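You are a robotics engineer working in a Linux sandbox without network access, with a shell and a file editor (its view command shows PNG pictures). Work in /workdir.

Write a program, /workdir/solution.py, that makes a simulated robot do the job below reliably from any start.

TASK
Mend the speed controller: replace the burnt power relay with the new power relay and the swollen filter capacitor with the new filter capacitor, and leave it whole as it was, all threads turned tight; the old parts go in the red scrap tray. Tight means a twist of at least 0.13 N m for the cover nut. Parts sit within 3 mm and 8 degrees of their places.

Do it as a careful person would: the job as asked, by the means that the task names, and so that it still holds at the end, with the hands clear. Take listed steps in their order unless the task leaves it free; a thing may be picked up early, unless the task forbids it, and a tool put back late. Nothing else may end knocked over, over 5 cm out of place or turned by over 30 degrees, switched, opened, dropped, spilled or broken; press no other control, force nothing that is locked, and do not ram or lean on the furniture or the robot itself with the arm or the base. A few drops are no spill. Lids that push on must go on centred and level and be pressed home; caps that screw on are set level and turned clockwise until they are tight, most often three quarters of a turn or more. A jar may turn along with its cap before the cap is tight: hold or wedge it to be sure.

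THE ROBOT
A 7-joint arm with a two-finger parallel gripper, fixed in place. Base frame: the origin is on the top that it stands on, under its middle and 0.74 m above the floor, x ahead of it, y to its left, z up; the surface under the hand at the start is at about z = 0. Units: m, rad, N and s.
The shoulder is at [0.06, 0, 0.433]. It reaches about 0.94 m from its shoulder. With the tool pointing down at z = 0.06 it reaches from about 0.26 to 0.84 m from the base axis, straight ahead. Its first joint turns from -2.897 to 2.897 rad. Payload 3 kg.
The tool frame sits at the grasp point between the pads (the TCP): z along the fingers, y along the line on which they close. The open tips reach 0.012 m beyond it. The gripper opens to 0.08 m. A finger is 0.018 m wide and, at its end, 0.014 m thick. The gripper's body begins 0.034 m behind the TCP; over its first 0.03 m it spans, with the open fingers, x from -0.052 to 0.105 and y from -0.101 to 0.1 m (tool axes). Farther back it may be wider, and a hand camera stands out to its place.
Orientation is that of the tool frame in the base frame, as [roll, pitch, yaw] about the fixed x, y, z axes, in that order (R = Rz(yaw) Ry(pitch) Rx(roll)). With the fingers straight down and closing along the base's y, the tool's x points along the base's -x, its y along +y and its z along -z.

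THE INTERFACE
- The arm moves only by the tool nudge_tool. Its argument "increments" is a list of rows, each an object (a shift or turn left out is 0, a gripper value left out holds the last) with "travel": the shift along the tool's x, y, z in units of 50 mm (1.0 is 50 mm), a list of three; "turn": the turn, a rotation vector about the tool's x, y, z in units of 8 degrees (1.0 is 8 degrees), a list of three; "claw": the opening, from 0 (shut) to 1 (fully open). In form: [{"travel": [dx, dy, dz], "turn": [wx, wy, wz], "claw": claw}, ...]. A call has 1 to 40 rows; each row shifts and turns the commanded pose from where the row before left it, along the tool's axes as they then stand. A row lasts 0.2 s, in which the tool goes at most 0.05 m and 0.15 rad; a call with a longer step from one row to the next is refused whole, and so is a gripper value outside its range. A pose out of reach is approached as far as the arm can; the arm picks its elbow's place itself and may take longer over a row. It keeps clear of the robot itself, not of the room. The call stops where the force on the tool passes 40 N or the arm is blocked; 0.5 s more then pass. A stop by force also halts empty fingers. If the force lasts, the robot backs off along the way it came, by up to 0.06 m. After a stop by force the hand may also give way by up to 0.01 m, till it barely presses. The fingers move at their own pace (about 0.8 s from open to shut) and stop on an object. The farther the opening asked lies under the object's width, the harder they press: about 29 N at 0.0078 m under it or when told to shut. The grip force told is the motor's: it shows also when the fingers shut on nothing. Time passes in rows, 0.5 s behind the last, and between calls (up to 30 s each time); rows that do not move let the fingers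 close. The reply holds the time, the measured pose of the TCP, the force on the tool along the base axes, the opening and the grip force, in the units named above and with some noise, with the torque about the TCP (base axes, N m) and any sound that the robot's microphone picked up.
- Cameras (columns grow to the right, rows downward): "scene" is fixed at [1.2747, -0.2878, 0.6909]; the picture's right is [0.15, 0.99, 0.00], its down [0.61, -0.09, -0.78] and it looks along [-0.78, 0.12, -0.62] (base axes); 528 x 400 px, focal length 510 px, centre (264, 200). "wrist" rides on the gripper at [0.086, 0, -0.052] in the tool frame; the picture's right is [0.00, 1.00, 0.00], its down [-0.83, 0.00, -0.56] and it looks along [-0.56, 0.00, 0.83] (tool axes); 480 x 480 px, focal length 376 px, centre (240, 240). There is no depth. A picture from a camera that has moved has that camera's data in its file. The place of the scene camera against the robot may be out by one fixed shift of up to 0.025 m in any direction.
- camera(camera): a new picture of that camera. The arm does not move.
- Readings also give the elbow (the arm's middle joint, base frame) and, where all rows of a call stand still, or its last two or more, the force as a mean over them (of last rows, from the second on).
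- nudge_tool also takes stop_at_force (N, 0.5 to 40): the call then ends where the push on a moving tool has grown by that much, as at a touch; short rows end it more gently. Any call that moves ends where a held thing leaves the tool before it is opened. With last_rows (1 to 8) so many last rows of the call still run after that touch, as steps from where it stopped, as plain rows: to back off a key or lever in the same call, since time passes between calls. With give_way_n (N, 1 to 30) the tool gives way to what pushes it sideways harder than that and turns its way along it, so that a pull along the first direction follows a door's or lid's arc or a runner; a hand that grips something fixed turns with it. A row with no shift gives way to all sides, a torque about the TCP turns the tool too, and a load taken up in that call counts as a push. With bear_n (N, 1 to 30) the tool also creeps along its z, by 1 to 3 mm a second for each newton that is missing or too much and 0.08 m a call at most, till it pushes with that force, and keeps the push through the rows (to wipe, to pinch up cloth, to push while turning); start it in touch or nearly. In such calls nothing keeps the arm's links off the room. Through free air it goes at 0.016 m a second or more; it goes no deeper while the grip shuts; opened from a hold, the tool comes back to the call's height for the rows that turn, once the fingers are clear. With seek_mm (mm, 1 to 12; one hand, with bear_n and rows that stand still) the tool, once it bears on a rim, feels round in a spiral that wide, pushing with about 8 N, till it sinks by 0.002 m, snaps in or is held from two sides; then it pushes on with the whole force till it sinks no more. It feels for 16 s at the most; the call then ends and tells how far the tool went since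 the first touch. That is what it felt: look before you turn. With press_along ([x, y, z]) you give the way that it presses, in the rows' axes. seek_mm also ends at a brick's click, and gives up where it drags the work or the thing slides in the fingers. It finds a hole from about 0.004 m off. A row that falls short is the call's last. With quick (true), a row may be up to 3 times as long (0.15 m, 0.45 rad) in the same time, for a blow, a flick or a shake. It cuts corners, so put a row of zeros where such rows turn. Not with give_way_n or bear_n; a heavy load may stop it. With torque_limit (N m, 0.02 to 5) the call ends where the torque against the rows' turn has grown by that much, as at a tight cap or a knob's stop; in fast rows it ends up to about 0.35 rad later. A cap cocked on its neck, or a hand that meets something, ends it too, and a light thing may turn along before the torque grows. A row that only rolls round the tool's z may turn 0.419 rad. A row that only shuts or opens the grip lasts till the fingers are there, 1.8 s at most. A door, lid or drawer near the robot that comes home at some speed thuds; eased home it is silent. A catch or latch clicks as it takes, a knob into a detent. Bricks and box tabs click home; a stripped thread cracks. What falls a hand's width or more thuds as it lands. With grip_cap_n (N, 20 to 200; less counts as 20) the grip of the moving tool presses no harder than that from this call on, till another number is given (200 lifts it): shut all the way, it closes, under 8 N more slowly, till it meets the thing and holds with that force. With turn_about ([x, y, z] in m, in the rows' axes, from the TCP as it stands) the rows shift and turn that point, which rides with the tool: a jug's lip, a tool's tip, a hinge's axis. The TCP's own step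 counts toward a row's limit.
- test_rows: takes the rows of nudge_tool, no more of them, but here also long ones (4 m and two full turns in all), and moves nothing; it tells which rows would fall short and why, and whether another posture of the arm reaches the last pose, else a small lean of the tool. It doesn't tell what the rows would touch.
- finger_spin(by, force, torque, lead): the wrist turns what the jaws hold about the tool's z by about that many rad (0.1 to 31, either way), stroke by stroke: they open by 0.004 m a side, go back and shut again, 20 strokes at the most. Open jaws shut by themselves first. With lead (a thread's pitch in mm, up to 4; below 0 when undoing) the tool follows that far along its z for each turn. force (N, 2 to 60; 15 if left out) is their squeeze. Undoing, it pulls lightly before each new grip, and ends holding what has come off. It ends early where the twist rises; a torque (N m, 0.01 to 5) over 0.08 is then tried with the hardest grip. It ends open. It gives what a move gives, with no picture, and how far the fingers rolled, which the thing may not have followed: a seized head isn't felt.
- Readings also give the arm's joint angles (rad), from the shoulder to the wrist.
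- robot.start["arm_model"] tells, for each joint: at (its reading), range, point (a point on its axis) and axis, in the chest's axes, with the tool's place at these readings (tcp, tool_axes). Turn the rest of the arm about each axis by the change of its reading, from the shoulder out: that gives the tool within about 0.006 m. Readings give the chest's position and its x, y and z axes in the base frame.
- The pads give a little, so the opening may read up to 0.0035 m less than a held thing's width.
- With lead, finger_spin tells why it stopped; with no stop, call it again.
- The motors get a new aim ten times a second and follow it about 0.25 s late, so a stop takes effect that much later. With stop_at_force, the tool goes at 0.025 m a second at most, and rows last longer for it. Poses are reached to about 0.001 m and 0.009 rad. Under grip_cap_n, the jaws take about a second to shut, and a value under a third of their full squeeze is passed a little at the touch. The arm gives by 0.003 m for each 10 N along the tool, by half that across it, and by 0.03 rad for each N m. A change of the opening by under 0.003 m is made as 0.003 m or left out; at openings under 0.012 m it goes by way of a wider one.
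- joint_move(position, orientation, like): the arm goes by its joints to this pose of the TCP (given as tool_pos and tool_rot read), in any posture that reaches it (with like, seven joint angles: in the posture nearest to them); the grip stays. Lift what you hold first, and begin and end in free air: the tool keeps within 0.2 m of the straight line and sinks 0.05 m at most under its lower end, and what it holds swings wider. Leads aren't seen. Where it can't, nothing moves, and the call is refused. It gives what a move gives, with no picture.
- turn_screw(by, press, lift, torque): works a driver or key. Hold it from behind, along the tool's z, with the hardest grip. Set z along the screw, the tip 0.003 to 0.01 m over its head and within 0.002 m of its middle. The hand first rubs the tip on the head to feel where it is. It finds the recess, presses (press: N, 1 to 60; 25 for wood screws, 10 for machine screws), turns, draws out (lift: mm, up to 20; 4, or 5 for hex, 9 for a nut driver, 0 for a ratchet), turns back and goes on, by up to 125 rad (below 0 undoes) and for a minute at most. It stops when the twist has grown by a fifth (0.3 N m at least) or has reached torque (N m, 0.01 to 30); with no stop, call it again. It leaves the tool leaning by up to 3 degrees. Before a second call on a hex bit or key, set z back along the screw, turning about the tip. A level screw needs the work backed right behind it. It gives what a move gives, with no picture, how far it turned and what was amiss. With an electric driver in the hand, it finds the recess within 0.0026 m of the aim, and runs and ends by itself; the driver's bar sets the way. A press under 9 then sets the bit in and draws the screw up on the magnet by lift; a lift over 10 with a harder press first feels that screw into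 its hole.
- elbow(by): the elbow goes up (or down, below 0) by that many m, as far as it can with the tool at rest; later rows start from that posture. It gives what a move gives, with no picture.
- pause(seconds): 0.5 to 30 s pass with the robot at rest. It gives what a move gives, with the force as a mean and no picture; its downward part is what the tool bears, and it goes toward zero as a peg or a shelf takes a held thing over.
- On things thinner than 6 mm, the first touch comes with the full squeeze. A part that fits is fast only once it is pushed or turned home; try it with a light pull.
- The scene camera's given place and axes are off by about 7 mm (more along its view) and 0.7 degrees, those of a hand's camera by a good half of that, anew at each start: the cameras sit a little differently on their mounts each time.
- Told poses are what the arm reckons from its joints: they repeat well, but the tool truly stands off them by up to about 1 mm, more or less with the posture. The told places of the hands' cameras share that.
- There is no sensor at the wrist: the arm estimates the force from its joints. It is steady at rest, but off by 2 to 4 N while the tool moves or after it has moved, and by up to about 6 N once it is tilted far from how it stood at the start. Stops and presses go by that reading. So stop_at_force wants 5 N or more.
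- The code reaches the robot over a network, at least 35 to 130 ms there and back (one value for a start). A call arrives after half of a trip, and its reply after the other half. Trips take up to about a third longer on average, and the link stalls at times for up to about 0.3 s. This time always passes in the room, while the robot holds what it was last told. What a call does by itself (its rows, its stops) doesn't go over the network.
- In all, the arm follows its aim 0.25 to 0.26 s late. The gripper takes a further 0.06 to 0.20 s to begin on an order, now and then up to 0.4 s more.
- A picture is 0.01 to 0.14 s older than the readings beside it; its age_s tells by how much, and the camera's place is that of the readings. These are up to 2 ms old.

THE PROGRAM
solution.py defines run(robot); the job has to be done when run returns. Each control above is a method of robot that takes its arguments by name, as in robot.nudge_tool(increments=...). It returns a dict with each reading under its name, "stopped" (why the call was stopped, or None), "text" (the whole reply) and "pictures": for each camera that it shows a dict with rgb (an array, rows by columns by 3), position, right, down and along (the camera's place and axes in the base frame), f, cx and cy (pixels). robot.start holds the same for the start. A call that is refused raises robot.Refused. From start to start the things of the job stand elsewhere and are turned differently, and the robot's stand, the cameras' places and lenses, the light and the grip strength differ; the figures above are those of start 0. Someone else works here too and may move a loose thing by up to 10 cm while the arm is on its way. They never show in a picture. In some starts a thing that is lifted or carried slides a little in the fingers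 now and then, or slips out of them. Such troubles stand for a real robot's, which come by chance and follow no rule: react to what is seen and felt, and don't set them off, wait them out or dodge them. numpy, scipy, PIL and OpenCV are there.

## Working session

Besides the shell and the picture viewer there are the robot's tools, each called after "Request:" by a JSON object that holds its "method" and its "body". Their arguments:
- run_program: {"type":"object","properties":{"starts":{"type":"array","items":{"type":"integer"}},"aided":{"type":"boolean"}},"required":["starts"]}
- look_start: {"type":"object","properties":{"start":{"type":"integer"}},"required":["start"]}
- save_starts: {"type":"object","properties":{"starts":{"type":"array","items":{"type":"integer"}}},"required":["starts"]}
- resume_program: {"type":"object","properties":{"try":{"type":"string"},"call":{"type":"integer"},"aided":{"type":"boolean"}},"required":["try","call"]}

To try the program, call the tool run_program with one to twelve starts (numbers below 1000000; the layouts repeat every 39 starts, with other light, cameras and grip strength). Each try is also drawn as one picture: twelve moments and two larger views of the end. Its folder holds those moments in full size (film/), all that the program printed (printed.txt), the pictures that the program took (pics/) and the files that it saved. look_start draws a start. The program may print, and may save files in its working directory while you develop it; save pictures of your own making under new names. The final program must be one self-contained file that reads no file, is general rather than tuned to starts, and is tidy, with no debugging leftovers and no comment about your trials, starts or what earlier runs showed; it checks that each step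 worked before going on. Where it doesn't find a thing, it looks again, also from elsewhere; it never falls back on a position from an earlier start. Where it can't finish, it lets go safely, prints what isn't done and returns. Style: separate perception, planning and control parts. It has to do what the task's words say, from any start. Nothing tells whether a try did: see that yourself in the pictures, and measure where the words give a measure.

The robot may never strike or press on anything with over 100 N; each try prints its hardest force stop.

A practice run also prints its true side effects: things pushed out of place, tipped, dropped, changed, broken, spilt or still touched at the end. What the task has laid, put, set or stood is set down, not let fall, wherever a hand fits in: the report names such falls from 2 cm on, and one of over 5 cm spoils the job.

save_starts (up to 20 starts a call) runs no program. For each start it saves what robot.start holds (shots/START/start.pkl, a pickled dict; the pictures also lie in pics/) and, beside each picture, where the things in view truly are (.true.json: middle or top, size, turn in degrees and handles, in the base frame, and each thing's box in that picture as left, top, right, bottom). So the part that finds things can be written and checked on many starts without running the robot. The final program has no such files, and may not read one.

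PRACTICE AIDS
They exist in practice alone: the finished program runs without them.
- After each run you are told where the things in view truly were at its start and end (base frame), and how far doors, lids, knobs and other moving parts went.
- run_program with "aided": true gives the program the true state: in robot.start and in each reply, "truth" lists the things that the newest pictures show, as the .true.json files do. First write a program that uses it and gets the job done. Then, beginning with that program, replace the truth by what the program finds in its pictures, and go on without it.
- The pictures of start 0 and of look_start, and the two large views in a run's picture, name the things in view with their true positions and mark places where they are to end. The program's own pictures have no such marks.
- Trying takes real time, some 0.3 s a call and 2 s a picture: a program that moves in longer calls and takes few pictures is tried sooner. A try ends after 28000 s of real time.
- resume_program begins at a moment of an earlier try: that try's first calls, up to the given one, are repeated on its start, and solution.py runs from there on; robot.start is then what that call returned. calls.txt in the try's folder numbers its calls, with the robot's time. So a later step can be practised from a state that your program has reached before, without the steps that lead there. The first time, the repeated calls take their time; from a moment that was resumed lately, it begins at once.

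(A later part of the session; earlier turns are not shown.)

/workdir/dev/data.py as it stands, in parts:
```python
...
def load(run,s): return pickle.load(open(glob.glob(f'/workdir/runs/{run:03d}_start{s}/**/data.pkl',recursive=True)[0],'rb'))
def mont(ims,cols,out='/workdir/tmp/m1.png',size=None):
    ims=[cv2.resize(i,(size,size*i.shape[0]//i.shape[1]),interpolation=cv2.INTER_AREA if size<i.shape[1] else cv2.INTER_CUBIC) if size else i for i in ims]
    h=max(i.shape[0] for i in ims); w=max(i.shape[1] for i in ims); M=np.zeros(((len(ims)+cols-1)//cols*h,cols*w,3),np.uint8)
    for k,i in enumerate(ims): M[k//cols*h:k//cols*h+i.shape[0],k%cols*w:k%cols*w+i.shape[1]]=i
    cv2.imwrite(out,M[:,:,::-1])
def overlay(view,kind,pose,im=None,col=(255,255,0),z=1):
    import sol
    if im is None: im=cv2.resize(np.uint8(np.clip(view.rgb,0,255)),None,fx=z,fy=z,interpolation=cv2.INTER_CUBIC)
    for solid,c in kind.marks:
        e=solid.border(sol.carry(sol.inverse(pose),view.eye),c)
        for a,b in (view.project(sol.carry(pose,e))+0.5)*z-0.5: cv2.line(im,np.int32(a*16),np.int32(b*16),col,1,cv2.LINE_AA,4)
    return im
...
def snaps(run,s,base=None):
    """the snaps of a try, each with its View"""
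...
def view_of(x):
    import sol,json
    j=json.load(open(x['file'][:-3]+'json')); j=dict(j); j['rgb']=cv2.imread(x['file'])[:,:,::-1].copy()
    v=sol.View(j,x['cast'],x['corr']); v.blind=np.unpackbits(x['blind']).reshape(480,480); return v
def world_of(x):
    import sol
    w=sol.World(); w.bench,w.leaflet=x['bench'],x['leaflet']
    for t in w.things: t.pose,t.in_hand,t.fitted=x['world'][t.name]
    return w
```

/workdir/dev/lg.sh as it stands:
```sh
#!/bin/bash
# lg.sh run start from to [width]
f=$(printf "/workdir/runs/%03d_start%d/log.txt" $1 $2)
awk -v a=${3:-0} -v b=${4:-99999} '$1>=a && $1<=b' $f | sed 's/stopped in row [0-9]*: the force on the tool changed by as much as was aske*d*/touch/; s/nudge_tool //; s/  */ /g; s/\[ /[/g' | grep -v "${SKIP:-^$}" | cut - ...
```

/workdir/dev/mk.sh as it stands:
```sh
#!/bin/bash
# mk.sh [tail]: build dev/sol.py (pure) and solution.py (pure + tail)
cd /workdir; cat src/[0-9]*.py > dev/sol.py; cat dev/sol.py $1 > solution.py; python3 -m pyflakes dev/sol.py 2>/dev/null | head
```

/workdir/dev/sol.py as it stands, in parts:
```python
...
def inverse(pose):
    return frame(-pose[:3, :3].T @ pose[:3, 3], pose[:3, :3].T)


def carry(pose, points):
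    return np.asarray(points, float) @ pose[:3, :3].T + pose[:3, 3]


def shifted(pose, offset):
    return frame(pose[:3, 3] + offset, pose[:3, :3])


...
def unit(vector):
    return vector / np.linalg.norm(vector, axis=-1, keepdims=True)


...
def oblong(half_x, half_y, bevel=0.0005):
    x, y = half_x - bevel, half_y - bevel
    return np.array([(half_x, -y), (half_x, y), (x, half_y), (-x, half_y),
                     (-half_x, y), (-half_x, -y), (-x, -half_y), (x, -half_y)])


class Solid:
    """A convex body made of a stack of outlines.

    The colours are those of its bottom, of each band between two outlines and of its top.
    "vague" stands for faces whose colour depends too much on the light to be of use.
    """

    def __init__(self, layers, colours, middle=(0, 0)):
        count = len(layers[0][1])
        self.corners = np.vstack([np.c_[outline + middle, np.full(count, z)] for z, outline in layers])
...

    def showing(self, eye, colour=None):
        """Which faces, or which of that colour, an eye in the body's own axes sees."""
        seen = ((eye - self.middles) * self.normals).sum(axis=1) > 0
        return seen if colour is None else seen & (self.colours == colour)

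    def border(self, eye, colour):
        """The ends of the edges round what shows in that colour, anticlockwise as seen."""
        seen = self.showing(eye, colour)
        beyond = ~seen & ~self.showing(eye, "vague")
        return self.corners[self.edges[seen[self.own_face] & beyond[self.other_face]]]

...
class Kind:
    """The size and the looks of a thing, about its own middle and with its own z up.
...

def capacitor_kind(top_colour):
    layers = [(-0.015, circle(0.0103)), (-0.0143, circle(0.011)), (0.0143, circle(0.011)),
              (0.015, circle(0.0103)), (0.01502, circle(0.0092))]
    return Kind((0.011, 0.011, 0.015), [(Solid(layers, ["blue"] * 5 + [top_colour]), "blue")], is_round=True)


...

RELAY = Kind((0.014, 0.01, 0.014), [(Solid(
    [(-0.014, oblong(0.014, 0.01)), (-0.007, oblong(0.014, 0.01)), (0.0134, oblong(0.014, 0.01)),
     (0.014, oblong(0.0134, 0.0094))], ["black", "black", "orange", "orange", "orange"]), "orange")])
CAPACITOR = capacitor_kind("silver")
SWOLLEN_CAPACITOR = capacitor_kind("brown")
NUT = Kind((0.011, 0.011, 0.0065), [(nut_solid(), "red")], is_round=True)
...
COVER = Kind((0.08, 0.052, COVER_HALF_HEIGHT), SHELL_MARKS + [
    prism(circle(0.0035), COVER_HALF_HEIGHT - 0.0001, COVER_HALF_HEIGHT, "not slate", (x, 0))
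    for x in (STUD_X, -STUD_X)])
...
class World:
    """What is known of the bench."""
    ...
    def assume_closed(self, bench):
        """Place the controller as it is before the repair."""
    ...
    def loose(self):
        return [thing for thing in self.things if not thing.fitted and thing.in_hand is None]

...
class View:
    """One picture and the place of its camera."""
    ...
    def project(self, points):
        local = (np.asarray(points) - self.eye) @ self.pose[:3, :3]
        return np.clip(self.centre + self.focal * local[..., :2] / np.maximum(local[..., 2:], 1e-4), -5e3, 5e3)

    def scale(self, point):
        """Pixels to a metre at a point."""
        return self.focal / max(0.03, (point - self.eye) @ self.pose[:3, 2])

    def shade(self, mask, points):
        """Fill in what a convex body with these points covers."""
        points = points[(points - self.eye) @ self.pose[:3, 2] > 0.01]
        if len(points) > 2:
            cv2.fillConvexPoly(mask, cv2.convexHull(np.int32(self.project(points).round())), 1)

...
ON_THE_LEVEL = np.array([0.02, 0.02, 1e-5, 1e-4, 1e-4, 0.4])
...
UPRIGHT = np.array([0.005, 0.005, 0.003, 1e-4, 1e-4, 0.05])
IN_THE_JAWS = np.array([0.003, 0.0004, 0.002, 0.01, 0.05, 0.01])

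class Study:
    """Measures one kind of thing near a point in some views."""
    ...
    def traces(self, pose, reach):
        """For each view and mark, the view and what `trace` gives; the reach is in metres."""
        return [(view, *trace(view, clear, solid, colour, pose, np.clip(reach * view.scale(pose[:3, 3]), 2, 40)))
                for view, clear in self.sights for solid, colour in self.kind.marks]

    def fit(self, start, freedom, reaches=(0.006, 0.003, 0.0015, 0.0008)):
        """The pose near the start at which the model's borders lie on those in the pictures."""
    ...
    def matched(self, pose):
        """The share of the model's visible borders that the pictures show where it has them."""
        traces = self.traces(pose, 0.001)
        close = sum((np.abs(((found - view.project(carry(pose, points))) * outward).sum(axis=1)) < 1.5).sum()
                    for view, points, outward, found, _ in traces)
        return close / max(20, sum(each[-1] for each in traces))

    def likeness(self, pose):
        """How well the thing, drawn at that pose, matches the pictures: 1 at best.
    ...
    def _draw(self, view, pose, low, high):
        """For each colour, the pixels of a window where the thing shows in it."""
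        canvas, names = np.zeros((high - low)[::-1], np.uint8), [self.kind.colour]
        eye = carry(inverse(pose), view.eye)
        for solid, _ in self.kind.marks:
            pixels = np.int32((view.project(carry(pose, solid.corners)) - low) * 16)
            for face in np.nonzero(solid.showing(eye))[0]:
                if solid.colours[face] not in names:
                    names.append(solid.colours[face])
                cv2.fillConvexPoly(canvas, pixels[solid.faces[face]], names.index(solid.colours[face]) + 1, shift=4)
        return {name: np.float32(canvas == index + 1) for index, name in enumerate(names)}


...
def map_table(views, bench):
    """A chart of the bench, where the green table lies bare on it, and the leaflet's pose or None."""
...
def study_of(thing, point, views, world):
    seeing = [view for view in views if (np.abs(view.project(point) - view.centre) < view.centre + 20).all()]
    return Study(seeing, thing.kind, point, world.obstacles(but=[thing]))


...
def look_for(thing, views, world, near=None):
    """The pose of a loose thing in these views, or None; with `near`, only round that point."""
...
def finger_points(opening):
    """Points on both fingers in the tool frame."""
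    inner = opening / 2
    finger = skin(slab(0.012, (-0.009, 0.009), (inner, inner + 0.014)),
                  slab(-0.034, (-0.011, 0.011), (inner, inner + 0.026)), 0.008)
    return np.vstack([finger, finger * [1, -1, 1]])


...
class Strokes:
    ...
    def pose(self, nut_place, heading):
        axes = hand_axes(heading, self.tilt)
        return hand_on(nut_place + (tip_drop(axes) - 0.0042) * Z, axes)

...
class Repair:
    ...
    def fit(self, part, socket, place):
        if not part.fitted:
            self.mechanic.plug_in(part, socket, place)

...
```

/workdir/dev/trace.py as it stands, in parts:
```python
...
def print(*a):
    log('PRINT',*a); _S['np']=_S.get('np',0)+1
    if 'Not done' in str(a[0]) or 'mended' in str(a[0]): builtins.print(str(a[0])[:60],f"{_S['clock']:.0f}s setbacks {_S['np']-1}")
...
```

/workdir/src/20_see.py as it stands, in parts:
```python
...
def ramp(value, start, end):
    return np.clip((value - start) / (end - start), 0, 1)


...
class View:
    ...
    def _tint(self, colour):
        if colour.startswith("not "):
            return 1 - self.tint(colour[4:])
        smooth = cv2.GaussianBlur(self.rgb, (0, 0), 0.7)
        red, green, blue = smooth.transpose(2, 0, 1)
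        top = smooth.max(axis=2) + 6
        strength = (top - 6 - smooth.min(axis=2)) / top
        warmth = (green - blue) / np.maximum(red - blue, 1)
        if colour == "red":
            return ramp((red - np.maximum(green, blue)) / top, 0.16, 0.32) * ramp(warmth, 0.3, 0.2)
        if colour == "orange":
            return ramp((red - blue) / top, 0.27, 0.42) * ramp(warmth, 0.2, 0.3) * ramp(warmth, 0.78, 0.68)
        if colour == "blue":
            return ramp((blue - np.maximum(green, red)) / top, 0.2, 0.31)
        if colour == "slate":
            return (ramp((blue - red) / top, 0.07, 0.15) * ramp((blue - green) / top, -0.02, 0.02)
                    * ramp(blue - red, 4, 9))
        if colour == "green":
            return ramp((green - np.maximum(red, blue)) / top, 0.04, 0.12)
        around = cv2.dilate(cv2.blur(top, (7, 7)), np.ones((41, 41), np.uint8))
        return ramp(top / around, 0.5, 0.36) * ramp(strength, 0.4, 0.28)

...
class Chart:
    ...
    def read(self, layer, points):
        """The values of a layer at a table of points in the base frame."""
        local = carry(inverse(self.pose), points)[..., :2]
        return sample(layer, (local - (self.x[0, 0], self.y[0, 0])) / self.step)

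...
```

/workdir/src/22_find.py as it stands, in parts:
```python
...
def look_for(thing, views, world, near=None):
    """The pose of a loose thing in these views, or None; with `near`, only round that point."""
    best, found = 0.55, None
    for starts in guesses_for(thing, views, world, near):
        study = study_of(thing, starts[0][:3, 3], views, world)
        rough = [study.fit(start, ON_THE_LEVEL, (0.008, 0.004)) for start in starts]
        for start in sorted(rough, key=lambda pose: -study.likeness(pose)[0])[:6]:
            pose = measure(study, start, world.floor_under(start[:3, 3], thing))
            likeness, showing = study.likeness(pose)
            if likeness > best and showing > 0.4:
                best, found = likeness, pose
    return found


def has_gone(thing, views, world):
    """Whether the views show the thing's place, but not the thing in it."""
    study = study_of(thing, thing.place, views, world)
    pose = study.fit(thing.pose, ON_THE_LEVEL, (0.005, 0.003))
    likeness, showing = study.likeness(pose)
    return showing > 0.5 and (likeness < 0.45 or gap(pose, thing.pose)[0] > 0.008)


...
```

View /workdir/tmp/m1.png

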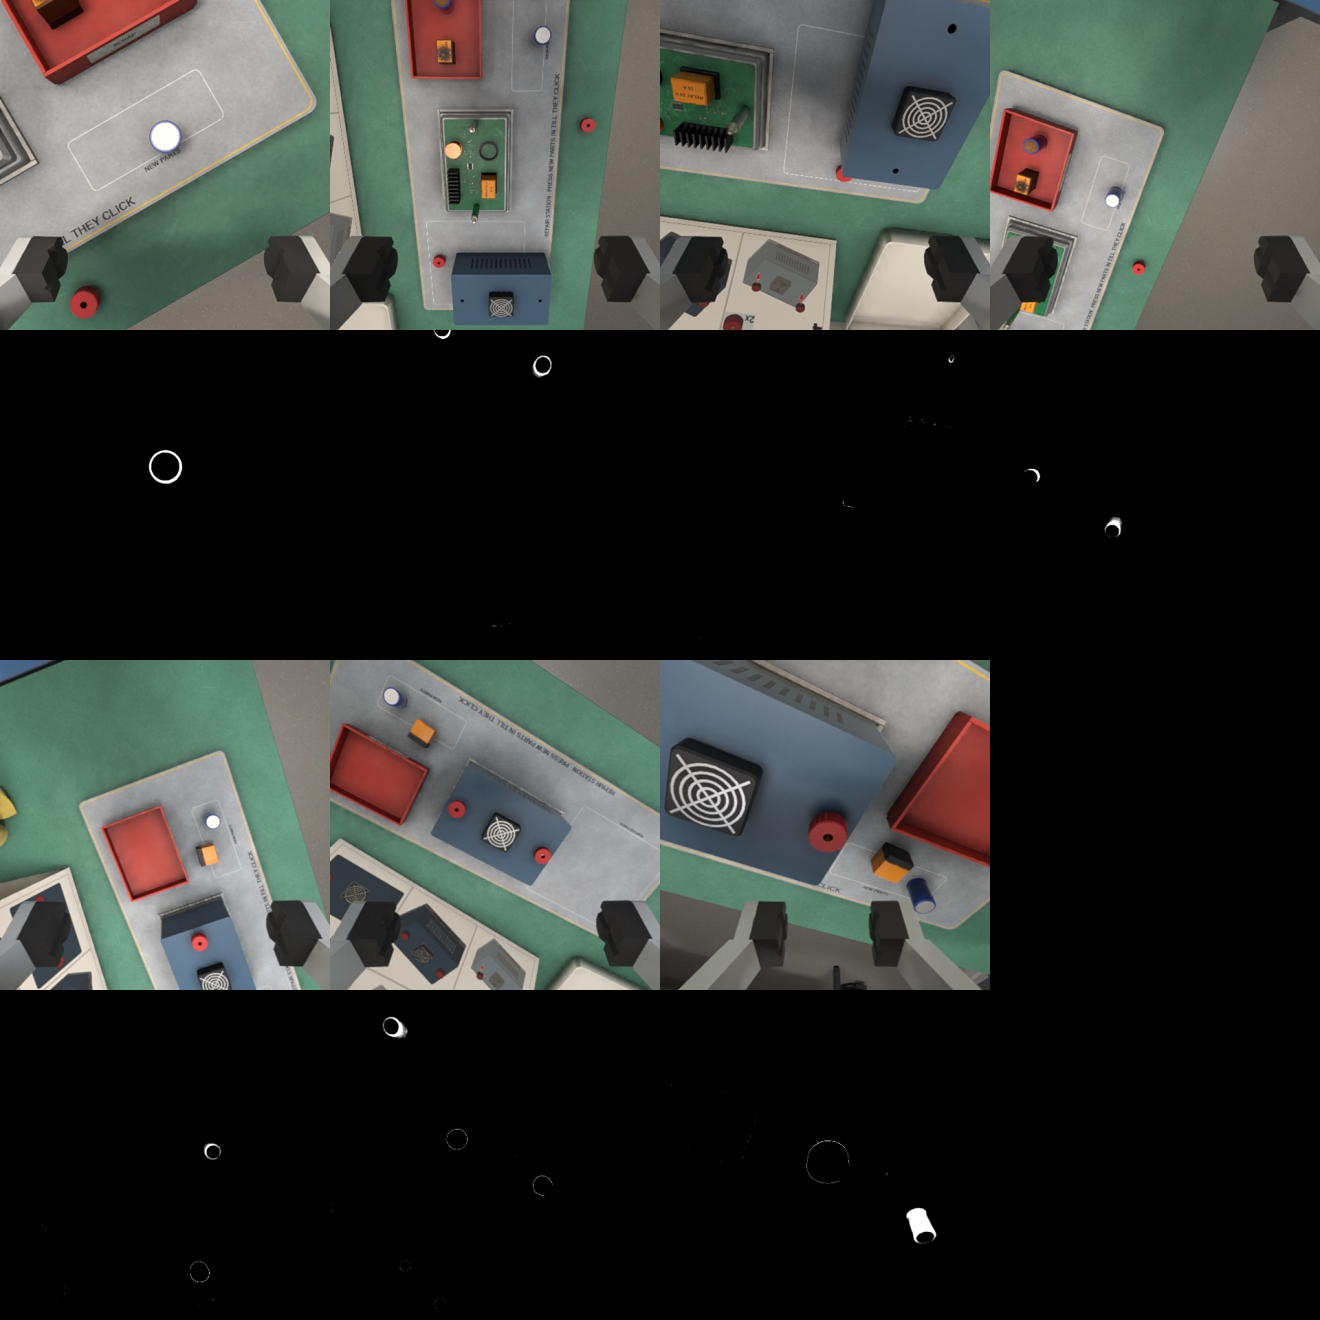

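```bash
cd /workdir && python3 - <<'E'
p='src/20_see.py'; s=open(p).read()
s=s.replace("""            return ramp((blue - np.maximum(green, red)) / top, 0.2, 0.31)
""","""            off_hue = np.maximum(1.2 * (green - red), 0.4 * (red - green))
            return ramp((blue - np.maximum(green, red) - off_hue) / top, 0.04, 0.14)
""")
open(p,'w').write(s)
E
dev/mk.sh dev/trace.py; cd dev; ls; python3 t1.py; python3 -c "
from data import *
d=load(19,3); print(type(d), d.keys() if isinstance(d,dict) else (len(d), d[0].keys()))
c=pickle.load(open('/workdir/tmp/cal.pkl','rb')); print(type(c), len(c), c[0] if not isinstance(c,dict) else list(c.items())[0])
"
```

```text
__pycache__
collect.py
data.py
hand.py
lg.sh
lib.py
list.py
mk.sh
mont.py
overview.py
plansim.py
reach.py
rect.py
sol.py
t1.py
t2.py
trace.py
27 393 0 ang 5 d 0.19 like [0.78 1.04] m 0.92 [-0.14 -0.85  0.  ] spot 0.21
27 399 0 ang 12 d 0.39 like [0.5  1.08] m 0.71 [-0.43 -0.16 -0.  ] spot 0.25
27 402 0 ang 12 d 0.39 like [0.55 1.07] m 0.83 [ 0.4  -0.29 -0.  ] spot 0.29
27 414 0 ang 22 d 0.49 like [0.4  1.08] m 0.3 [-0.52 -0.36 -0.  ] spot 0.35
27 417 0 ang 26 d 0.39 like [0.49 1.08] m 0.43 [-0.78  0.24 -0.  ] spot 0.47
27 429 0 ang 53 d 0.5 like [0.76 1.1 ] m 0.7 [-1.09 -0.12 -0.  ] spot 0.85
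27 432 0 ang 28 d 0.34 like [0.74 1.06] m 0.84 [-0.24 -0.3  -0.  ] spot 0.66
27 438 0 ang 14 d 0.4 like [0.4  1.08] m 0.4 [-0.47  0.1  -0.  ] spot 0.23
27 441 0 ang 19 d 0.41 like [0.52 1.08] m 0.7 [ 0.68 -0.02 -0.  ] spot 0.39
13 5 0 ang 12 d 0.4 like [0.46 1.07] m 0.63 [-1.8   3.17 -0.  ] spot 0.24
13 8 0 ang 21 d 0.41 like [0.56 1.06] m 0.64 [ 1.03  2.32 -0.  ] spot 0.42
13 14 0 ang 56 d 0.36 like [0.81 1.05] m 0.72 [ 4.46 -3.34 -0.  ] spot 0.83
13 30 0 ang 53 d 0.3 like [0.87 0.9 ] m 0.79 [ 1.    0.51 -0.  ] spot 0.86
13 82 0 ang 57 d 0.28 like [0.84 1.05] m 0.77 [ 0.86  0.07 -0.  ] spot 0.78
<class 'list'> (16, dict_keys(['tag', 'pic', 'tool', 'truth', 'opening']))
<class 'dict'> 12 (0, (array([[ 9.99991357e-01, -7.56918906e-05,  4.15704810e-03,
         4.90801591e-03],
       [ 7.96749701e-05,  9.99999538e-01, -9.57993673e-04,
         6.15946858e-04],
       [-4.15697366e-03,  9.58316605e-04,  9.99990901e-01,
         3.05675353e-03],
       [ 0.00000000e+00,  0.00000000e+00,  0.00000000e+00,
         1.00000000e+00]]), array([[-0.70587995, -0.70833149,  0.        ,  0.63394141],
       [ 0.70833149, -0.70587995,  0.        , -0.29880066],
       [ 0.        ,  0.        ,  1.        ,  0.        ],
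       [ 0.        ,  0.        ,  0.        ,  1.        ]]), array([1.02272727, 1.00724638, 0.97005988])))
```

View /workdir/tmp/m1.png

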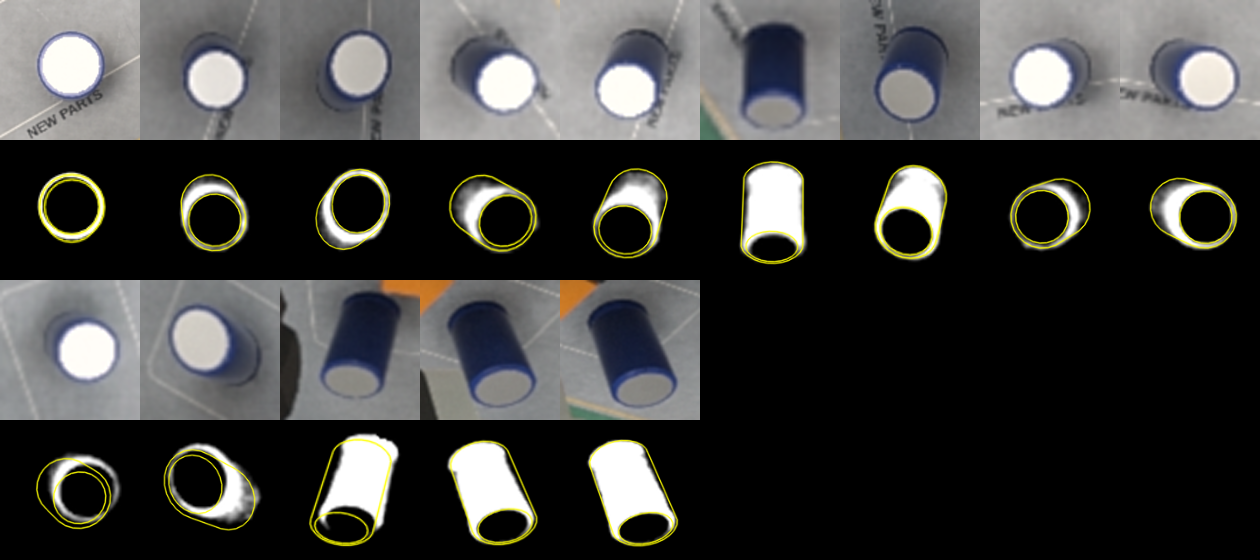

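```bash
cd /workdir && python3 - <<'E'
p='src/10_things.py'; s=open(p).read()
s=s.replace('''    def showing(self, eye, colour=None):
        """Which faces, or which of that colour, an eye in the body's own axes sees."""
        seen = ((eye - self.middles) * self.normals).sum(axis=1) > 0
        return seen if colour is None else seen & (self.colours == colour)

    def border(self, eye, colour):
        """The ends of the edges round what shows in that colour, anticlockwise as seen."""
        seen = self.showing(eye, colour)
        beyond = ~seen & ~self.showing(eye, "vague")
''','''    def facing(self, eye):
        """How squarely each face is turned to an eye in the body's own axes; below 0 it is hidden."""
        return (unit(eye - self.middles) * self.normals).sum(axis=1)

    def border(self, eye, colour):
        """The ends of the edges round what shows in that colour, anticlockwise as seen."""
        showing = self.facing(eye) > 0
        seen = showing & (self.colours == colour)
        beyond = ~seen & ~(showing & (self.colours == "vague"))
''')
open(p,'w').write(s)
p='src/20_see.py'; s=open(p).read()
s=s.replace('''        """For each colour, the pixels of a window where the thing shows in it."""''','''        """For each colour, the pixels of a window where the thing shows in it; grazed faces are vague."""''')
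s=s.replace('''            for face in np.nonzero(solid.showing(eye))[0]:
                if solid.colours[face] not in names:
                    names.append(solid.colours[face])
                cv2.fillConvexPoly(canvas, pixels[solid.faces[face]], names.index(solid.colours[face]) + 1, shift=4)
''','''            facing = solid.facing(eye)
            for face in np.argsort(facing)[(facing <= 0).sum():]:
                name = solid.colours[face] if facing[face] > 0.35 else "vague"
                if name not in names:
                    names.append(name)
                cv2.fillConvexPoly(canvas, pixels[solid.faces[face]], names.index(name) + 1, shift=4)
''')
open(p,'w').write(s)
E
dev/mk.sh dev/trace.py; cd dev; python3 t1.py | cut -c1-70; cat > t3.py <<'E'
from data import *
import sol
from sol import *
np.set_printoptions(precision=1,suppress=True)
cal=pickle.load(open('/workdir/tmp/cal.pkl','rb'))
N={'new relay':'new power relay','new capacitor':'new filter capacitor','scrap tray':'scrap tray'}
for s in range(12):
    d=load(19,s); corr,bench,cast=cal[s]
    if s==0: print([x['tag'] for x in d])
    w=World(); w.assume_closed(bench)
    def V(x):
        v=View(x['pic'],cast,corr)
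        for f in np.split(finger_points(x['opening']),2): v.shade(v.blind,carry(x['tool'],f))
        return v
    ov=[x for x in d if str(x['tag']).startswith(('over','sweep'))]
    views=[V(x) for x in ov]
    w.chart,w.bare_table,w.leaflet=map_table(views,bench)
    out=[]
    for t in w.loose():
        t.pose=look_for(t,views,w)
        tr=[q for x in ov for q in x['truth'] if q['name']==N[t.name]][0]
        if t.pose is None: out.append(t.name+' LOST'); continue
        out.append(f"{(t.place-tr['centre'])*1000} up{np.degrees(np.arccos(t.pose[2,2])):.0f}/{tr['tilt']} l{study_of(t,t.place,views,w).likeness(t.pose)[0]:.2f}")
    print(s,len(views),' | '.join(out))
E
python3 t3.py
```

```text
27 393 0 ang 5 d 0.19 like [0.74 1.04] m 0.92 [-0.14 -0.85  0.  ] spot
27 399 0 ang 12 d 0.39 like [0.58 1.08] m 0.71 [-0.43 -0.16 -0.  ] spo
27 402 0 ang 12 d 0.39 like [0.7  1.07] m 0.83 [ 0.4  -0.29 -0.  ] spo
27 414 0 ang 22 d 0.49 like [0.48 1.08] m 0.3 [-0.52 -0.36 -0.  ] spot
27 417 0 ang 26 d 0.39 like [0.61 1.08] m 0.43 [-0.78  0.24 -0.  ] spo
27 429 0 ang 53 d 0.5 like [0.85 1.1 ] m 0.7 [-1.09 -0.12 -0.  ] spot 
27 432 0 ang 28 d 0.34 like [0.85 1.06] m 0.84 [-0.24 -0.3  -0.  ] spo
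27 438 0 ang 14 d 0.4 like [0.52 1.08] m 0.4 [-0.47  0.1  -0.  ] spot 
27 441 0 ang 19 d 0.41 like [0.74 1.08] m 0.7 [ 0.68 -0.02 -0.  ] spot
13 5 0 ang 12 d 0.4 like [0.59 1.07] m 0.63 [-1.8   3.17 -0.  ] spot 0
13 8 0 ang 21 d 0.41 like [0.7  1.06] m 0.64 [ 1.03  2.32 -0.  ] spot 
13 14 0 ang 56 d 0.36 like [0.9  1.05] m 0.72 [ 4.46 -3.34 -0.  ] spot
13 30 0 ang 53 d 0.3 like [0.93 0.9 ] m 0.79 [ 1.    0.51 -0.  ] spot 
13 82 0 ang 57 d 0.28 like [0.93 1.05] m 0.77 [ 0.86  0.07 -0.  ] spot
['scene0', 'over', 'over', 'over', 'cal', 'cal', 'cal', 'cal', 'cal', 'scene', 'new power relay', 'new power relay', 'new power relay', 'new filter capacitor', 'new filter capacitor', 'new filter capacitor']
0 3 [ 2.5  2.3 -0. ] up0/0 l0.99 | [1.7 2.7 1.4] up92/90 l1.00 | [ 2.6  1.6 -0. ] up90/90 l0.93
1 3 [ 0.9 -0.9 -0. ] up0/0 l0.98 | [ 2.4 -0.8 -1. ] up100/107 l1.11 | [ 1.6 -1.3 -0. ] up90/90 l0.94
2 3 [ 0.2  0.7 -0. ] up0/0 l0.99 | [-1.7  2.1 -0.6] up2/90 l0.89 | [ 0.3  0.4 -0. ] up90/90 l0.97
3 3 [-0.1 -0.3 -0. ] up0/0 l0.99 | [ 1.2 -0.1 -0. ] up90/90 l1.03 | [ 0.3 -0.6 -0. ] up90/90 l0.96
4 3 [ 0.5 -0.1  0. ] up0/0 l0.99 | [ 0.4  0.9 -0. ] up90/90 l1.03 | [ 0.6  0.3 -0. ] up90/90 l0.95
5 3 [-0.4 -1.  -0. ] up0/0 l0.99 | [ 0.7  1.  -1.3] up92/90 l0.95 | [-0.  -0.6 -0. ] up90/90 l0.95
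6 3 [-1.  -0.3 -0. ] up0/0 l0.99 | [-0.4 -0.1 -1.5] up96/90 l0.98 | [-1.1 -0.7 -3.5] up92/90 l0.95
7 3 [-0.   0.5 -0. ] up0/0 l0.99 | [0.1 0.2 0. ] up90/90 l1.03 | [ 0.2  0.1 -0. ] up90/90 l0.96
8 3 [ 0.6  2.  -0. ] up0/0 l0.98 | [-0.7  0.7  0. ] up90/90 l1.04 | [-0.9  1.9 -0. ] up90/90 l0.91
9 3 [-0.8 -0.4  0. ] up0/0 l0.99 | [-1.6 -0.1 -0. ] up90/90 l1.01 | [-2.  -0.2 -1.2] up75/71 l0.77
10 3 [ 1.2  1.5 -0. ] up0/0 l0.99 | [0.3 1.5 0. ] up90/90 l1.13 | [ 0.7  1.2 -0. ] up90/90 l0.97
11 3 [-0.  -0.4 -0. ] up0/0 l0.99 | [ 0.6  1.5 -1.8] up91/90 l1.03 | [-0.2  0.3 -0. ] up0/0 l0.59
```

```bash
cd /workdir && sed -i 's/best, found = 0.55, None/best, found = 0.5, None/; s/(likeness < 0.45 or gap/(likeness < 0.38 or gap/' src/22_find.py && dev/mk.sh dev/trace.py && SKIP='stroke|take_stock' dev/lg.sh 20 13 250 420 190 | head -70; cd dev; python3 -c "
from data import *
S=snaps(20,13)
for x in S:
  if 'measure_load' in x['by'] and x['world']['new relay'][1] is not None: print(x['call'],[t for t in x['truth'] if t['name']=='new power relay'])
" | cut -c1-330 | head -5
```

```text
 251 495.3 ! touch F [-0.9, 0.1, -3.5] z 0.0813 o 0.0396
 252 496.7 ! touch F [-0.8, -0.5, -3.7] z 0.0792 o 0.0396
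 253 497.9 ! touch F [-0.6, -0.6, -3.2] z 0.0787 o 0.0396
 253 497.9 lower left 3.3 off[0.5 -0.5] F[-0.6 -0.6 -3.2]
 254 499.1 release [379.9 -20.7 78.7] up175 yaw91
 255 500.5 inspect cover
 265 518.1 = cover [379.3 -19.8 28. ] up0 yaw91 err[0.7 0.5 -0. ] t0
 265 518.1 STEP scrap the burnt relay
 274 526.9 take_stock cover [379.3 -19.8 28. ] up0 yaw91 err[0.7 0.5 -0. ] t0 | scrap tray [190.2 35.4 19. ] up0 yaw180 err[0.7 -0.2 -0. ] t0 | first nut [259.7 -90. 14.5] up0 yaw-60 err[1.4
 283 539.2 take_stock cover [379.3 -19.8 28. ] up0 yaw91 err[0.7 0.5 -0. ] t0 | scrap tray [190.2 35.4 19. ] up0 yaw180 err[0.7 -0.2 -0. ] t0 | first nut [259.7 -90. 14.5] up0 yaw-60 err[1.4
 289 545.4 take_stock cover [379.3 -19.8 28. ] up0 yaw91 err[0.7 0.5 -0. ] t0 | scrap tray [190.2 35.4 19. ] up0 yaw180 err[0.7 -0.2 -0. ] t0 | first nut [259.7 -90. 14.5] up0 yaw-60 err[1.4
 298 558.3 take_stock cover [379.3 -19.8 28. ] up0 yaw91 err[0.7 0.5 -0. ] t0 | scrap tray [190.2 35.4 19. ] up0 yaw180 err[0.7 -0.2 -0. ] t0 | first nut [259.7 -90. 14.5] up0 yaw-60 err[1.4
 298 558.3 pick burnt relay
 302 565.9 recheck burnt relay [-24.3 -20.1 46. ] up0 yaw-0 err[1.2 -0.1 -0. ] t0 m0.96
 305 571.0 lower left -0.9 off[-0.2 0.1] F[-1.2 0.8 -1.3]
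 306 573.1 grip o0.0196 f26.6 tilt8 askew0 planned[-0.1 -0.3 8.6]
 307 574.9 ! pop F [0.6, -0.6, -2.1] z 0.0897 o 0.0196
 309 575.6 measure_load [-2.2 0.2 9.5] pitch5.6 m1.00 burnt relay [-22.7 -20.3 79.9] up2 yaw-0 err[-0.4 0.2 -1.1] t0
 309 575.6 put_down
 314 586.8 ! touch F [-1.4, 0.0, 0.5] z 0.0347 o 0.0196
 314 586.8 lower left -1.0 off[0.7 0.2] F[-1.4 0. 0.5]
 315 588.0 release [161.7 35.8 34.9] up174 yaw-0
 316 589.4 STEP fit the new relay
 316 589.4 plug_in new relay
 316 589.4 take_upright new relay
 316 589.4 inspect new relay
 326 602.0 = new relay [156.2 -52.7 18. ] up90 yaw-5 err[0.8 -0.1 -0. ] t90
 326 602.0 lay_better new relay
 326 602.0 pick new relay
 330 610.2 recheck new relay [155.9 -52. 18. ] up90 yaw-5 err[1.1 -0.8 -0. ] t90 m0.99
 332 614.1 ! touch F [0.0, -2.2, -1.3] z 0.0371 o 0.0451
 333 615.4 ! touch F [-0.8, -2.4, -0.8] z 0.0341 o 0.045
 335 617.6 lower left 0.2 off[0.1 -0.2] F[-1.4 -2.1 -1.3]
 336 619.9 grip o0.0276 f26.8 tilt44 askew0 planned[-2. 0.1 8.4]
 339 622.4 measure_load [-0.9 0.2 7.9] pitch-48.8 m0.86 new relay [155.7 -51.5 54.2] up93 yaw-4 err[0.3 -1.3 1.2] t90
 339 622.4 put_down
 344 633.7 ! touch F [-0.9, -0.5, -0.6] z 0.0291 o 0.0276
 344 633.7 lower left -0.7 off[0.1 0.6] F[-0.9 -0.5 -0.6]
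 345 634.9 release [157.1 -94.4 29.1] up144 yaw-120
 346 636.2 inspect new relay
 356 652.7 = new relay [158.2 -91.6 22. ] up0 yaw-32 err[0.9 -0.3 -0. ] t0
 356 652.7 lettering -0.0312
 356 652.7 pick new relay
 360 661.2 recheck new relay [158.8 -91.9 22. ] up0 yaw150 err[0.3 0.1 -0. ] t0 m0.96
 363 666.2 lower left -0.7 off[0.1 -0.3] F[-1. 0.1 -1.9]
 364 668.5 grip o0.0196 f26.8 tilt8 askew0 planned[0. 0.1 8.7]
 367 671.1 measure_load [-1.2 0.2 9.4] pitch5.1 m0.89 new relay [157.6 -91.1 56.5] up3 yaw150 err[1.5 -0.7 -1.5] t0
 374 680.5 measure_fixture [-24. -20.1 31.2] up0 yaw-0 moved [0. 0.1 -0.8] m0.67
 376 681.5 measure_load [-0.8 0.2 9.1] pitch3.8 m0.99 new relay [-24.8 -20.4 105.8] up1 yaw-0 err[-0.3 -0.8 -0.2] t3
 379 686.1 lower left -0.4 off[0.3 0.2] F[-0.5 -1.3 -1.3]
 384 692.5 ! touch F [-1.8, -1.2, 1.0] z 0.0566 o 0.0196
 385 694.0 ! touch F [-3.1, -0.9, 1.4] z 0.0566 o 0.0196
 385 694.0 lower left 2.3 off[0.4 -0.1] F[-3.1 -0.9 1.4]
 390 701.1 release [-26.1 -20.3 55.6] up176 yaw180
 391 702.7 PRINT fit the new relay: the new relay did not click home
 391 702.7 let_go
 394 706.1 plug_in new relay
 394 706.1 take_upright new relay
 394 706.1 inspect new relay
 404 718.8 = new relay [-25.1 -20.4 46. ] up0 yaw-179 err[1. 0.2 -1. ] t0
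 404 718.8 lettering -0.0319
 404 718.8 pick new relay
 408 725.5 recheck new relay [-24.5 -20.1 46. ] up0 yaw1 err[0.4 -0.1 -1. ] t0 m0.99
 411 730.6 lower left -1.0 off[0. 0.3] F[-1.2 -1.2 -0.3]
 412 732.7 grip o0.0196 f27.6 tilt8 askew0 planned[-0.4 0.1 8.5]
 415 735.3 measure_load [-0.7 0.3 7.5] pitch4.1 m0.99 new relay [-23.8 -20.2 82.6] up4 yaw0 err[-0.3 0. -0.4] t0
339 [{'name': 'new power relay', 'centre': [0.655, 0.188, 0.053], 'size': [0.028, 0.02, 0.028], 'yaw': 176.0, 'tilt': 90, 'foot_top_z': [0.043, 0.063]}]
367 [{'name': 'new power relay', 'centre': [0.652, 0.227, 0.058], 'size': [0.028, 0.02, 0.028], 'yaw': -30.0, 'tilt': 0, 'foot_top_z': [0.044, 0.072]}]
376 [{'name': 'new power relay', 'centre': [0.836, 0.156, 0.106], 'size': [0.028, 0.02, 0.028], 'yaw': 180.0, 'tilt': 3, 'foot_top_z': [0.092, 0.121]}]
415 [{'name': 'new power relay', 'centre': [0.835, 0.155, 0.083], 'size': [0.028, 0.02, 0.028], 'yaw': -180.0, 'tilt': 0, 'foot_top_z': [0.069, 0.097]}]
423 [{'name': 'new power relay', 'centre': [0.835, 0.156, 0.106], 'size': [0.028, 0.02, 0.028], 'yaw': 179.0, 'tilt': 4, 'foot_top_z': [0.091, 0.121]}]
```

```bash
cd /workdir/dev && cat > t4.py <<'E'
from data import *
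import sol
from sol import *
ims=[]
for run,s in ((20,13),(20,27)):
  S=snaps(run,s); k=0
  for x in S:
    if 'measure_load' in x['by'] and x['world']['new relay'][1] is not None and k<2:
      t=[t for t in x['truth'] if t['name']=='new power relay'][0]
      if t['tilt']>1 and t['tilt']<80: continue
      k+=1
      v=view_of(x); est=x['tool']@x['world']['new relay'][1]
      print(s,x['call'],t['centre'],t['tilt'],est[:3,3].round(4))
      c=v.project(est[:3,3]); z=4
      im=overlay(v,RELAY,est,z=z); u,w=np.int32(c*z); im=cv2.copyMakeBorder(im,400,400,400,400,0)
      ims.append(im[w+400-320:w+400+320,u+400-320:u+400+320])
mont(ims,2)
E
python3 t4.py
```

```text
13 339 [0.655, 0.188, 0.053] 90 [0.6554 0.1872 0.0531]
13 367 [0.652, 0.227, 0.058] 0 [0.6524 0.2269 0.0574]
27 260 [0.736, 0.107, 0.054] 90 [0.7332 0.1074 0.0531]
27 286 [0.669, 0.255, 0.046] 90 [0.6693 0.2549 0.0455]
```

View /workdir/tmp/m1.png

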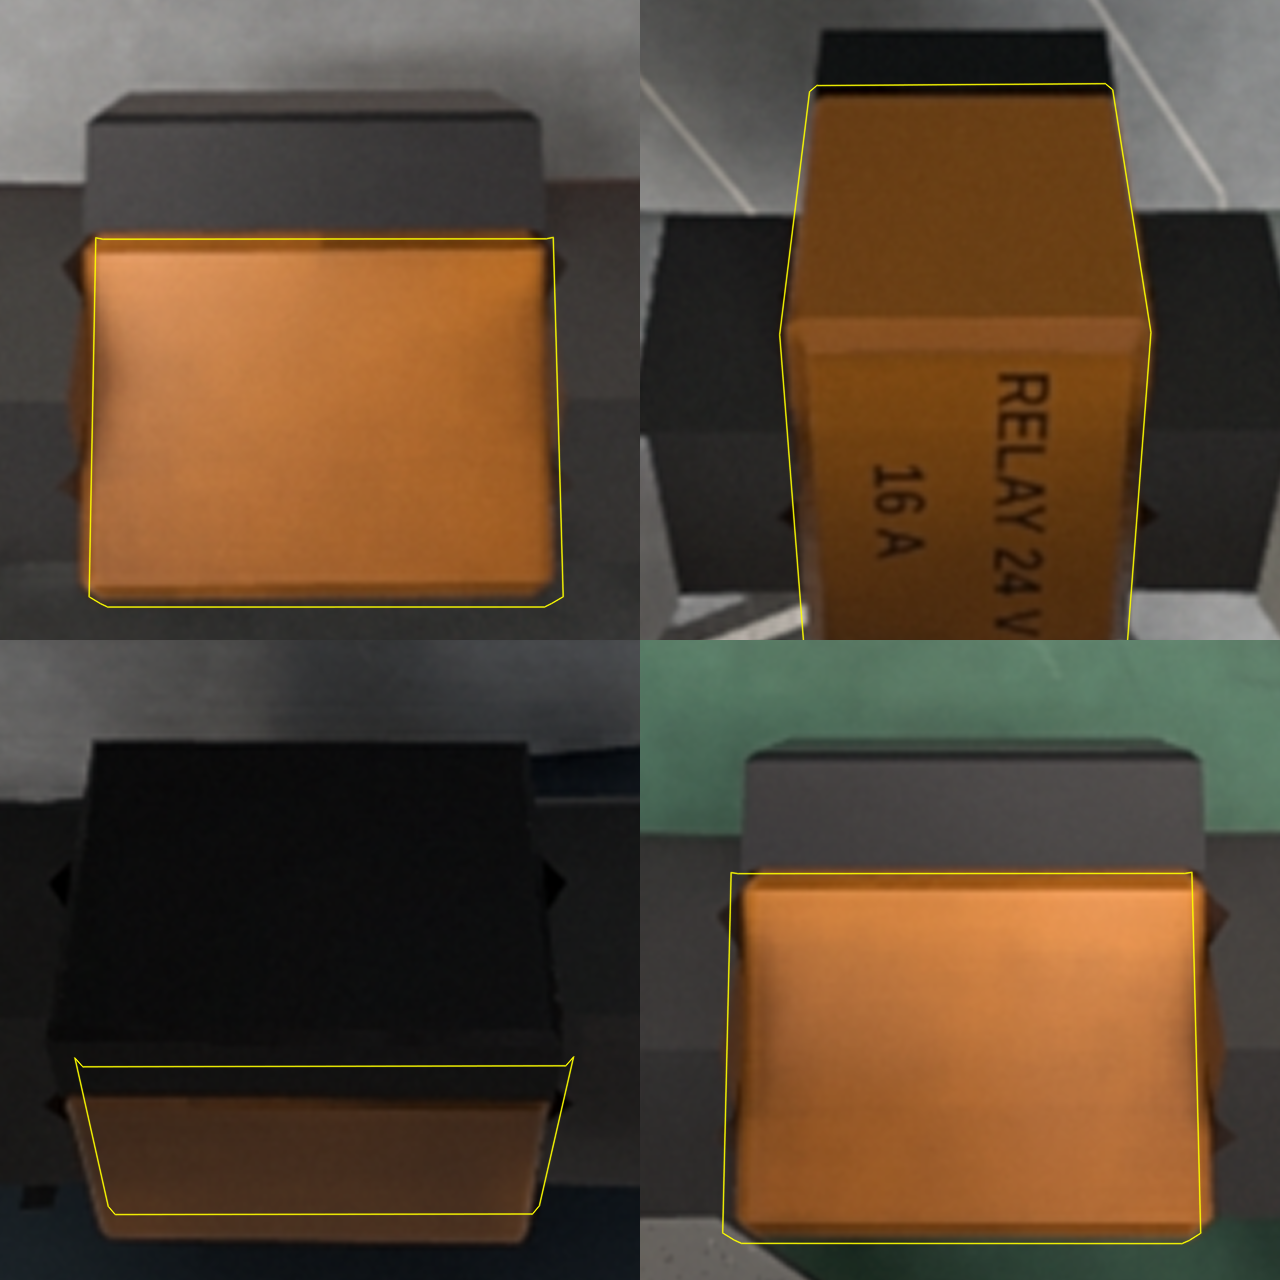

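```bash
cd /workdir/dev && cat > t5.py <<'E'
from data import *
import sol
from sol import *
np.set_printoptions(precision=2,suppress=True)
cal=pickle.load(open('/workdir/tmp/cal.pkl','rb'))
cases=[]
for s in (0,3,4,5,7,8,10):
    d=load(19,s); corr,bench,cast=cal[s]
    w=World(); w.assume_closed(bench)
    def V(x):
        v=View(x['pic'],cast,corr)
        for f in np.split(finger_points(x['opening']),2): v.shade(v.blind,carry(x['tool'],f))
        return v
    xs=[x for x in d if x['tag']=='new power relay']; views=[V(x) for x in xs]
    w.leaflet=map_table([V(x) for x in d if x['tag']=='over'],bench)[2]
    tr=[q for q in xs[0]['truth'] if q['name']=='new power relay'][0]
    p=look_for(w.new_relay,views,w,np.array(tr['centre']))
    cases.append((study_of(w.new_relay,p[:3,3],views,w),p))
for run,s in ((20,13),(20,27)):
    S=snaps(run,s)
    for x in S:
        if 'recheck' in x['by']:
            for nm in ('new relay','burnt relay'):
                p=x['world'][nm][0]
                if p is None or x['world'][nm][1] is not None or np.linalg.norm((p-x['tool'])[:2,3])>0.015 or x['call']>370: continue
                w=world_of(x); t=[t for t in w.things if t.name==nm][0]
                cases.append((study_of(t,p[:3,3],[view_of(x)],w),p))
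print(len(cases))
def kind(hx,hy,b,zl,b2):
    o=oblong(hx,hy,b); i=oblong(hx-b,hy-b,1e-5); j=oblong(hx-b2,hy-b2,max(b-b2,1e-5))
    return Kind((0.014,0.01,0.014),[(Solid([(-0.014,o),(zl-1e-5,o),(zl+b2*0,o),(0.014-b,o),(0.014,i)],['black','black','black','orange','orange','orange']),'orange')])
def res(v):
    k=kind(*(np.r_[v,0]/1000)); out=[]
    for st,p in cases:
        st.kind=k; q=st.fit(p,ON_THE_LEVEL,(0.0015,0.001))
        for view,pts,o,f,_ in st.traces(q,0.001):
            out.append(((f-view.project(carry(q,pts)))*o).sum(1)/view.scale(q[:3,3])*1000)
    out=np.concatenate(out); return np.mean(np.log1p((out/0.25)**2))
from scipy.optimize import minimize
x0=np.array([14,10,0.6,-7.]); print(res(x0))
r=minimize(res,x0,method='Nelder-Mead',options=dict(initial_simplex=np.vstack([x0,x0+np.diag([-.3,-.3,.4,.5])]),maxfev=110,xatol=0.02))
print(r.x,r.fun)
E
time python3 t5.py
```

```text
14
0.7190688889551298
[13.97 10.02  1.08 -6.96] 0.586746236330416
real	0m8.807s
user	0m8.771s
sys	0m0.192s
```

```bash
cd /workdir/dev && python3 - <<'E'
s=open('t5.py').read()
s=s.replace("[(-0.014,o),(zl-1e-5,o),(zl+b2*0,o),(0.014-b,o),(0.014,i)],['black','black','black','orange','orange','orange']","[(-0.014,o),(zl,o),(zl+1e-5,i),(zl+b,o),(0.014-b,o),(0.014,i)],['black','black','black','orange','orange','orange','orange']")
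s=s.replace("x0=np.array([14,10,0.6,-7.])","""for run,s in ((20,13),(20,27)):
    for x in snaps(run,s):
        for nm in ('new relay','burnt relay'):
            ih=x['world'][nm][1]
            if 'measure_load' in x['by'] and ih is not None and x['call']<380:
                v=view_of(x); v.blind*=0; tr=[t for t in x['truth'] if t['name']==nm.replace(' ',' power ')][0]
                cases2=globals().setdefault('cases2',[]); cases2.append((s,x['call'],v,x['tool'],ih,tr))
x0=np.array([14,10,1.1,-7.])""")
s+='''
k=kind(.014,.010,.0011,-.007,0)
for s,c,v,tool,ih,tr in cases2:
    v.pose=inverse(tool)@v.pose
    st=Study([v],k,ih[:3,3]); o=[]
    for fr in (IN_THE_JAWS,IN_THE_JAWS*[1,1,1,1,.2,1]):
        q=st.fit(shifted(ih,-ih[1,3]*Y),fr,(0.004,0.002,0.001,0.0006)); p=tool@q
        o.append(f"{(q-ih)[:3,3]*1000} err{(p[:3,3]-tr['centre'])*1000} up{np.degrees(np.arccos(p[2,2])):.1f}/{tr['tilt']} m{st.matched(q):.2f}")
    print(s,c,' || '.join(o))
'''
open('t5.py','w').write(s)
E
python3 t5.py
```

```text
14
0.5263529495813902
[14.05 10.02  1.16 -6.87] 0.5015167171731925
13 309 [0.33 0.13 0.43] err[ 1.99  0.51 -0.28] up1.0/0 m0.99 || [0.52 0.13 0.33] err[ 2.16  0.52 -0.15] up0.2/0 m1.00
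13 339 [ 2.24 -0.58 -0.65] err[ 0.9  -2.03  2.12] up93.0/90 m0.75 || [ 1.12 -0.54 -0.31] err[ 0.9  -1.46  1.1 ] up90.3/90 m0.73
13 367 [0.15 0.16 0.07] err[ 0.36  0.09 -0.65] up0.2/0 m0.93 || [0.18 0.16 0.06] err[ 0.33  0.1  -0.63] up0.1/0 m0.90
13 376 [ 2.63 -0.34 -0.85] err[ 1.83 -0.44  0.49] up2.1/3 m0.99 || [ 3.04 -0.34 -1.11] err[ 2.21 -0.44  0.78] up0.6/3 m0.99
27 231 [-0.59 -0.03  0.85] err[-0.75 -0.17 -1.35] up1.2/0 m0.96 || [-0.31 -0.03  0.65] err[-0.46 -0.17 -1.15] up0.3/0 m0.96
27 260 [-2.16 -0.7  -1.27] err[-0.95 -0.57  0.58] up92.5/90 m0.36 || [-3.63 -0.78 -0.6 ] err[ 0.54 -0.88  0.06] up91.0/90 m0.33
27 286 [ 1.88  0.68 -0.65] err[ 0.24 -1.18  1.27] up93.2/90 m0.72 || [ 0.67  0.65 -0.25] err[-0.05 -0.66  0.14] up90.2/90 m0.78
27 314 [-0.09 -0.12  0.41] err[-0.39 -0.94 -0.22] up0.2/0 m0.98 || [-0.07 -0.12  0.39] err[-0.4  -0.96 -0.19] up0.1/0 m0.98
27 322 [ 0.6   0.7  -0.85] err[-0.14 -0.67 -0.7 ] up2.0/3 m0.99 || [ 0.92  0.71 -1.14] err[ 0.2  -0.67 -0.42] up0.5/3 m0.96
```

```bash
cd /workdir && python3 - <<'E'
p='src/10_things.py'; s=open(p).read()
a=s.index('RELAY = Kind('); b=s.index('CAPACITOR = capacitor_kind')
s=s[:a]+'''RELAY = relay_kind()
'''+s[b:]
s=s.replace('''def capacitor_kind(''','''def relay_kind():
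    outer, inner = oblong(0.014, 0.01, 0.0011), oblong(0.0129, 0.0089, 1e-5)
    layers = [(-0.014, outer), (-0.007, outer), (-0.00699, inner), (-0.0058, outer), (0.0129, outer), (0.014, inner)]
    return Kind((0.014, 0.01, 0.014), [(Solid(layers, ["black"] * 3 + ["orange"] * 4), "orange")])


def capacitor_kind(''')
s=s.replace('"""A convex body made of a stack of outlines.','"""A nearly convex body made of a stack of outlines.')
open(p,'w').write(s)
E
sed -i 's/IN_THE_JAWS = np.array(\[0.003, 0.0004, 0.002, 0.01, 0.05, 0.01\])/IN_THE_JAWS = np.array([0.003, 0.0004, 0.002, 0.01, 0.03, 0.01])/' src/20_see.py; dev/mk.sh dev/trace.py; cd dev; cat > t4.py <<'E'
from data import *
import sol
from sol import *
ims=[]
for run,s in ((20,13),(20,27)):
  S=snaps(run,s); k=0
  for x in S:
    if 'measure_load' in x['by'] and x['world']['cover'][1] is not None and k<2:
      t=[t for t in x['truth'] if t['name']=='vented cover'][0]
      k+=1
      v=view_of(x); est=x['tool']@x['world']['cover'][1]
      print(s,x['call'],t['centre'],t['tilt'],est[:3,3].round(4))
      ims.append(overlay(v,COVER,est))
  for x in S:
    if 'measure_load' in x['by'] and x['world']['first nut'][1] is not None:
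      v=view_of(x); ims.append(overlay(v,NUT,x['tool']@x['world']['first nut'][1]))
mont(ims,3,size=420)
E
python3 t4.py
```

```text
13 237 [0.81, 0.135, 0.126] 0 [0.8106 0.1348 0.1182]
13 246 [0.43, 0.154, 0.11] 0 [0.4305 0.1552 0.1124]
27 170 [0.609, 0.085, 0.126] 0 [0.6088 0.0846 0.1188]
27 204 [0.579, 0.121, 0.134] 22 [0.5792 0.1183 0.1271]
```

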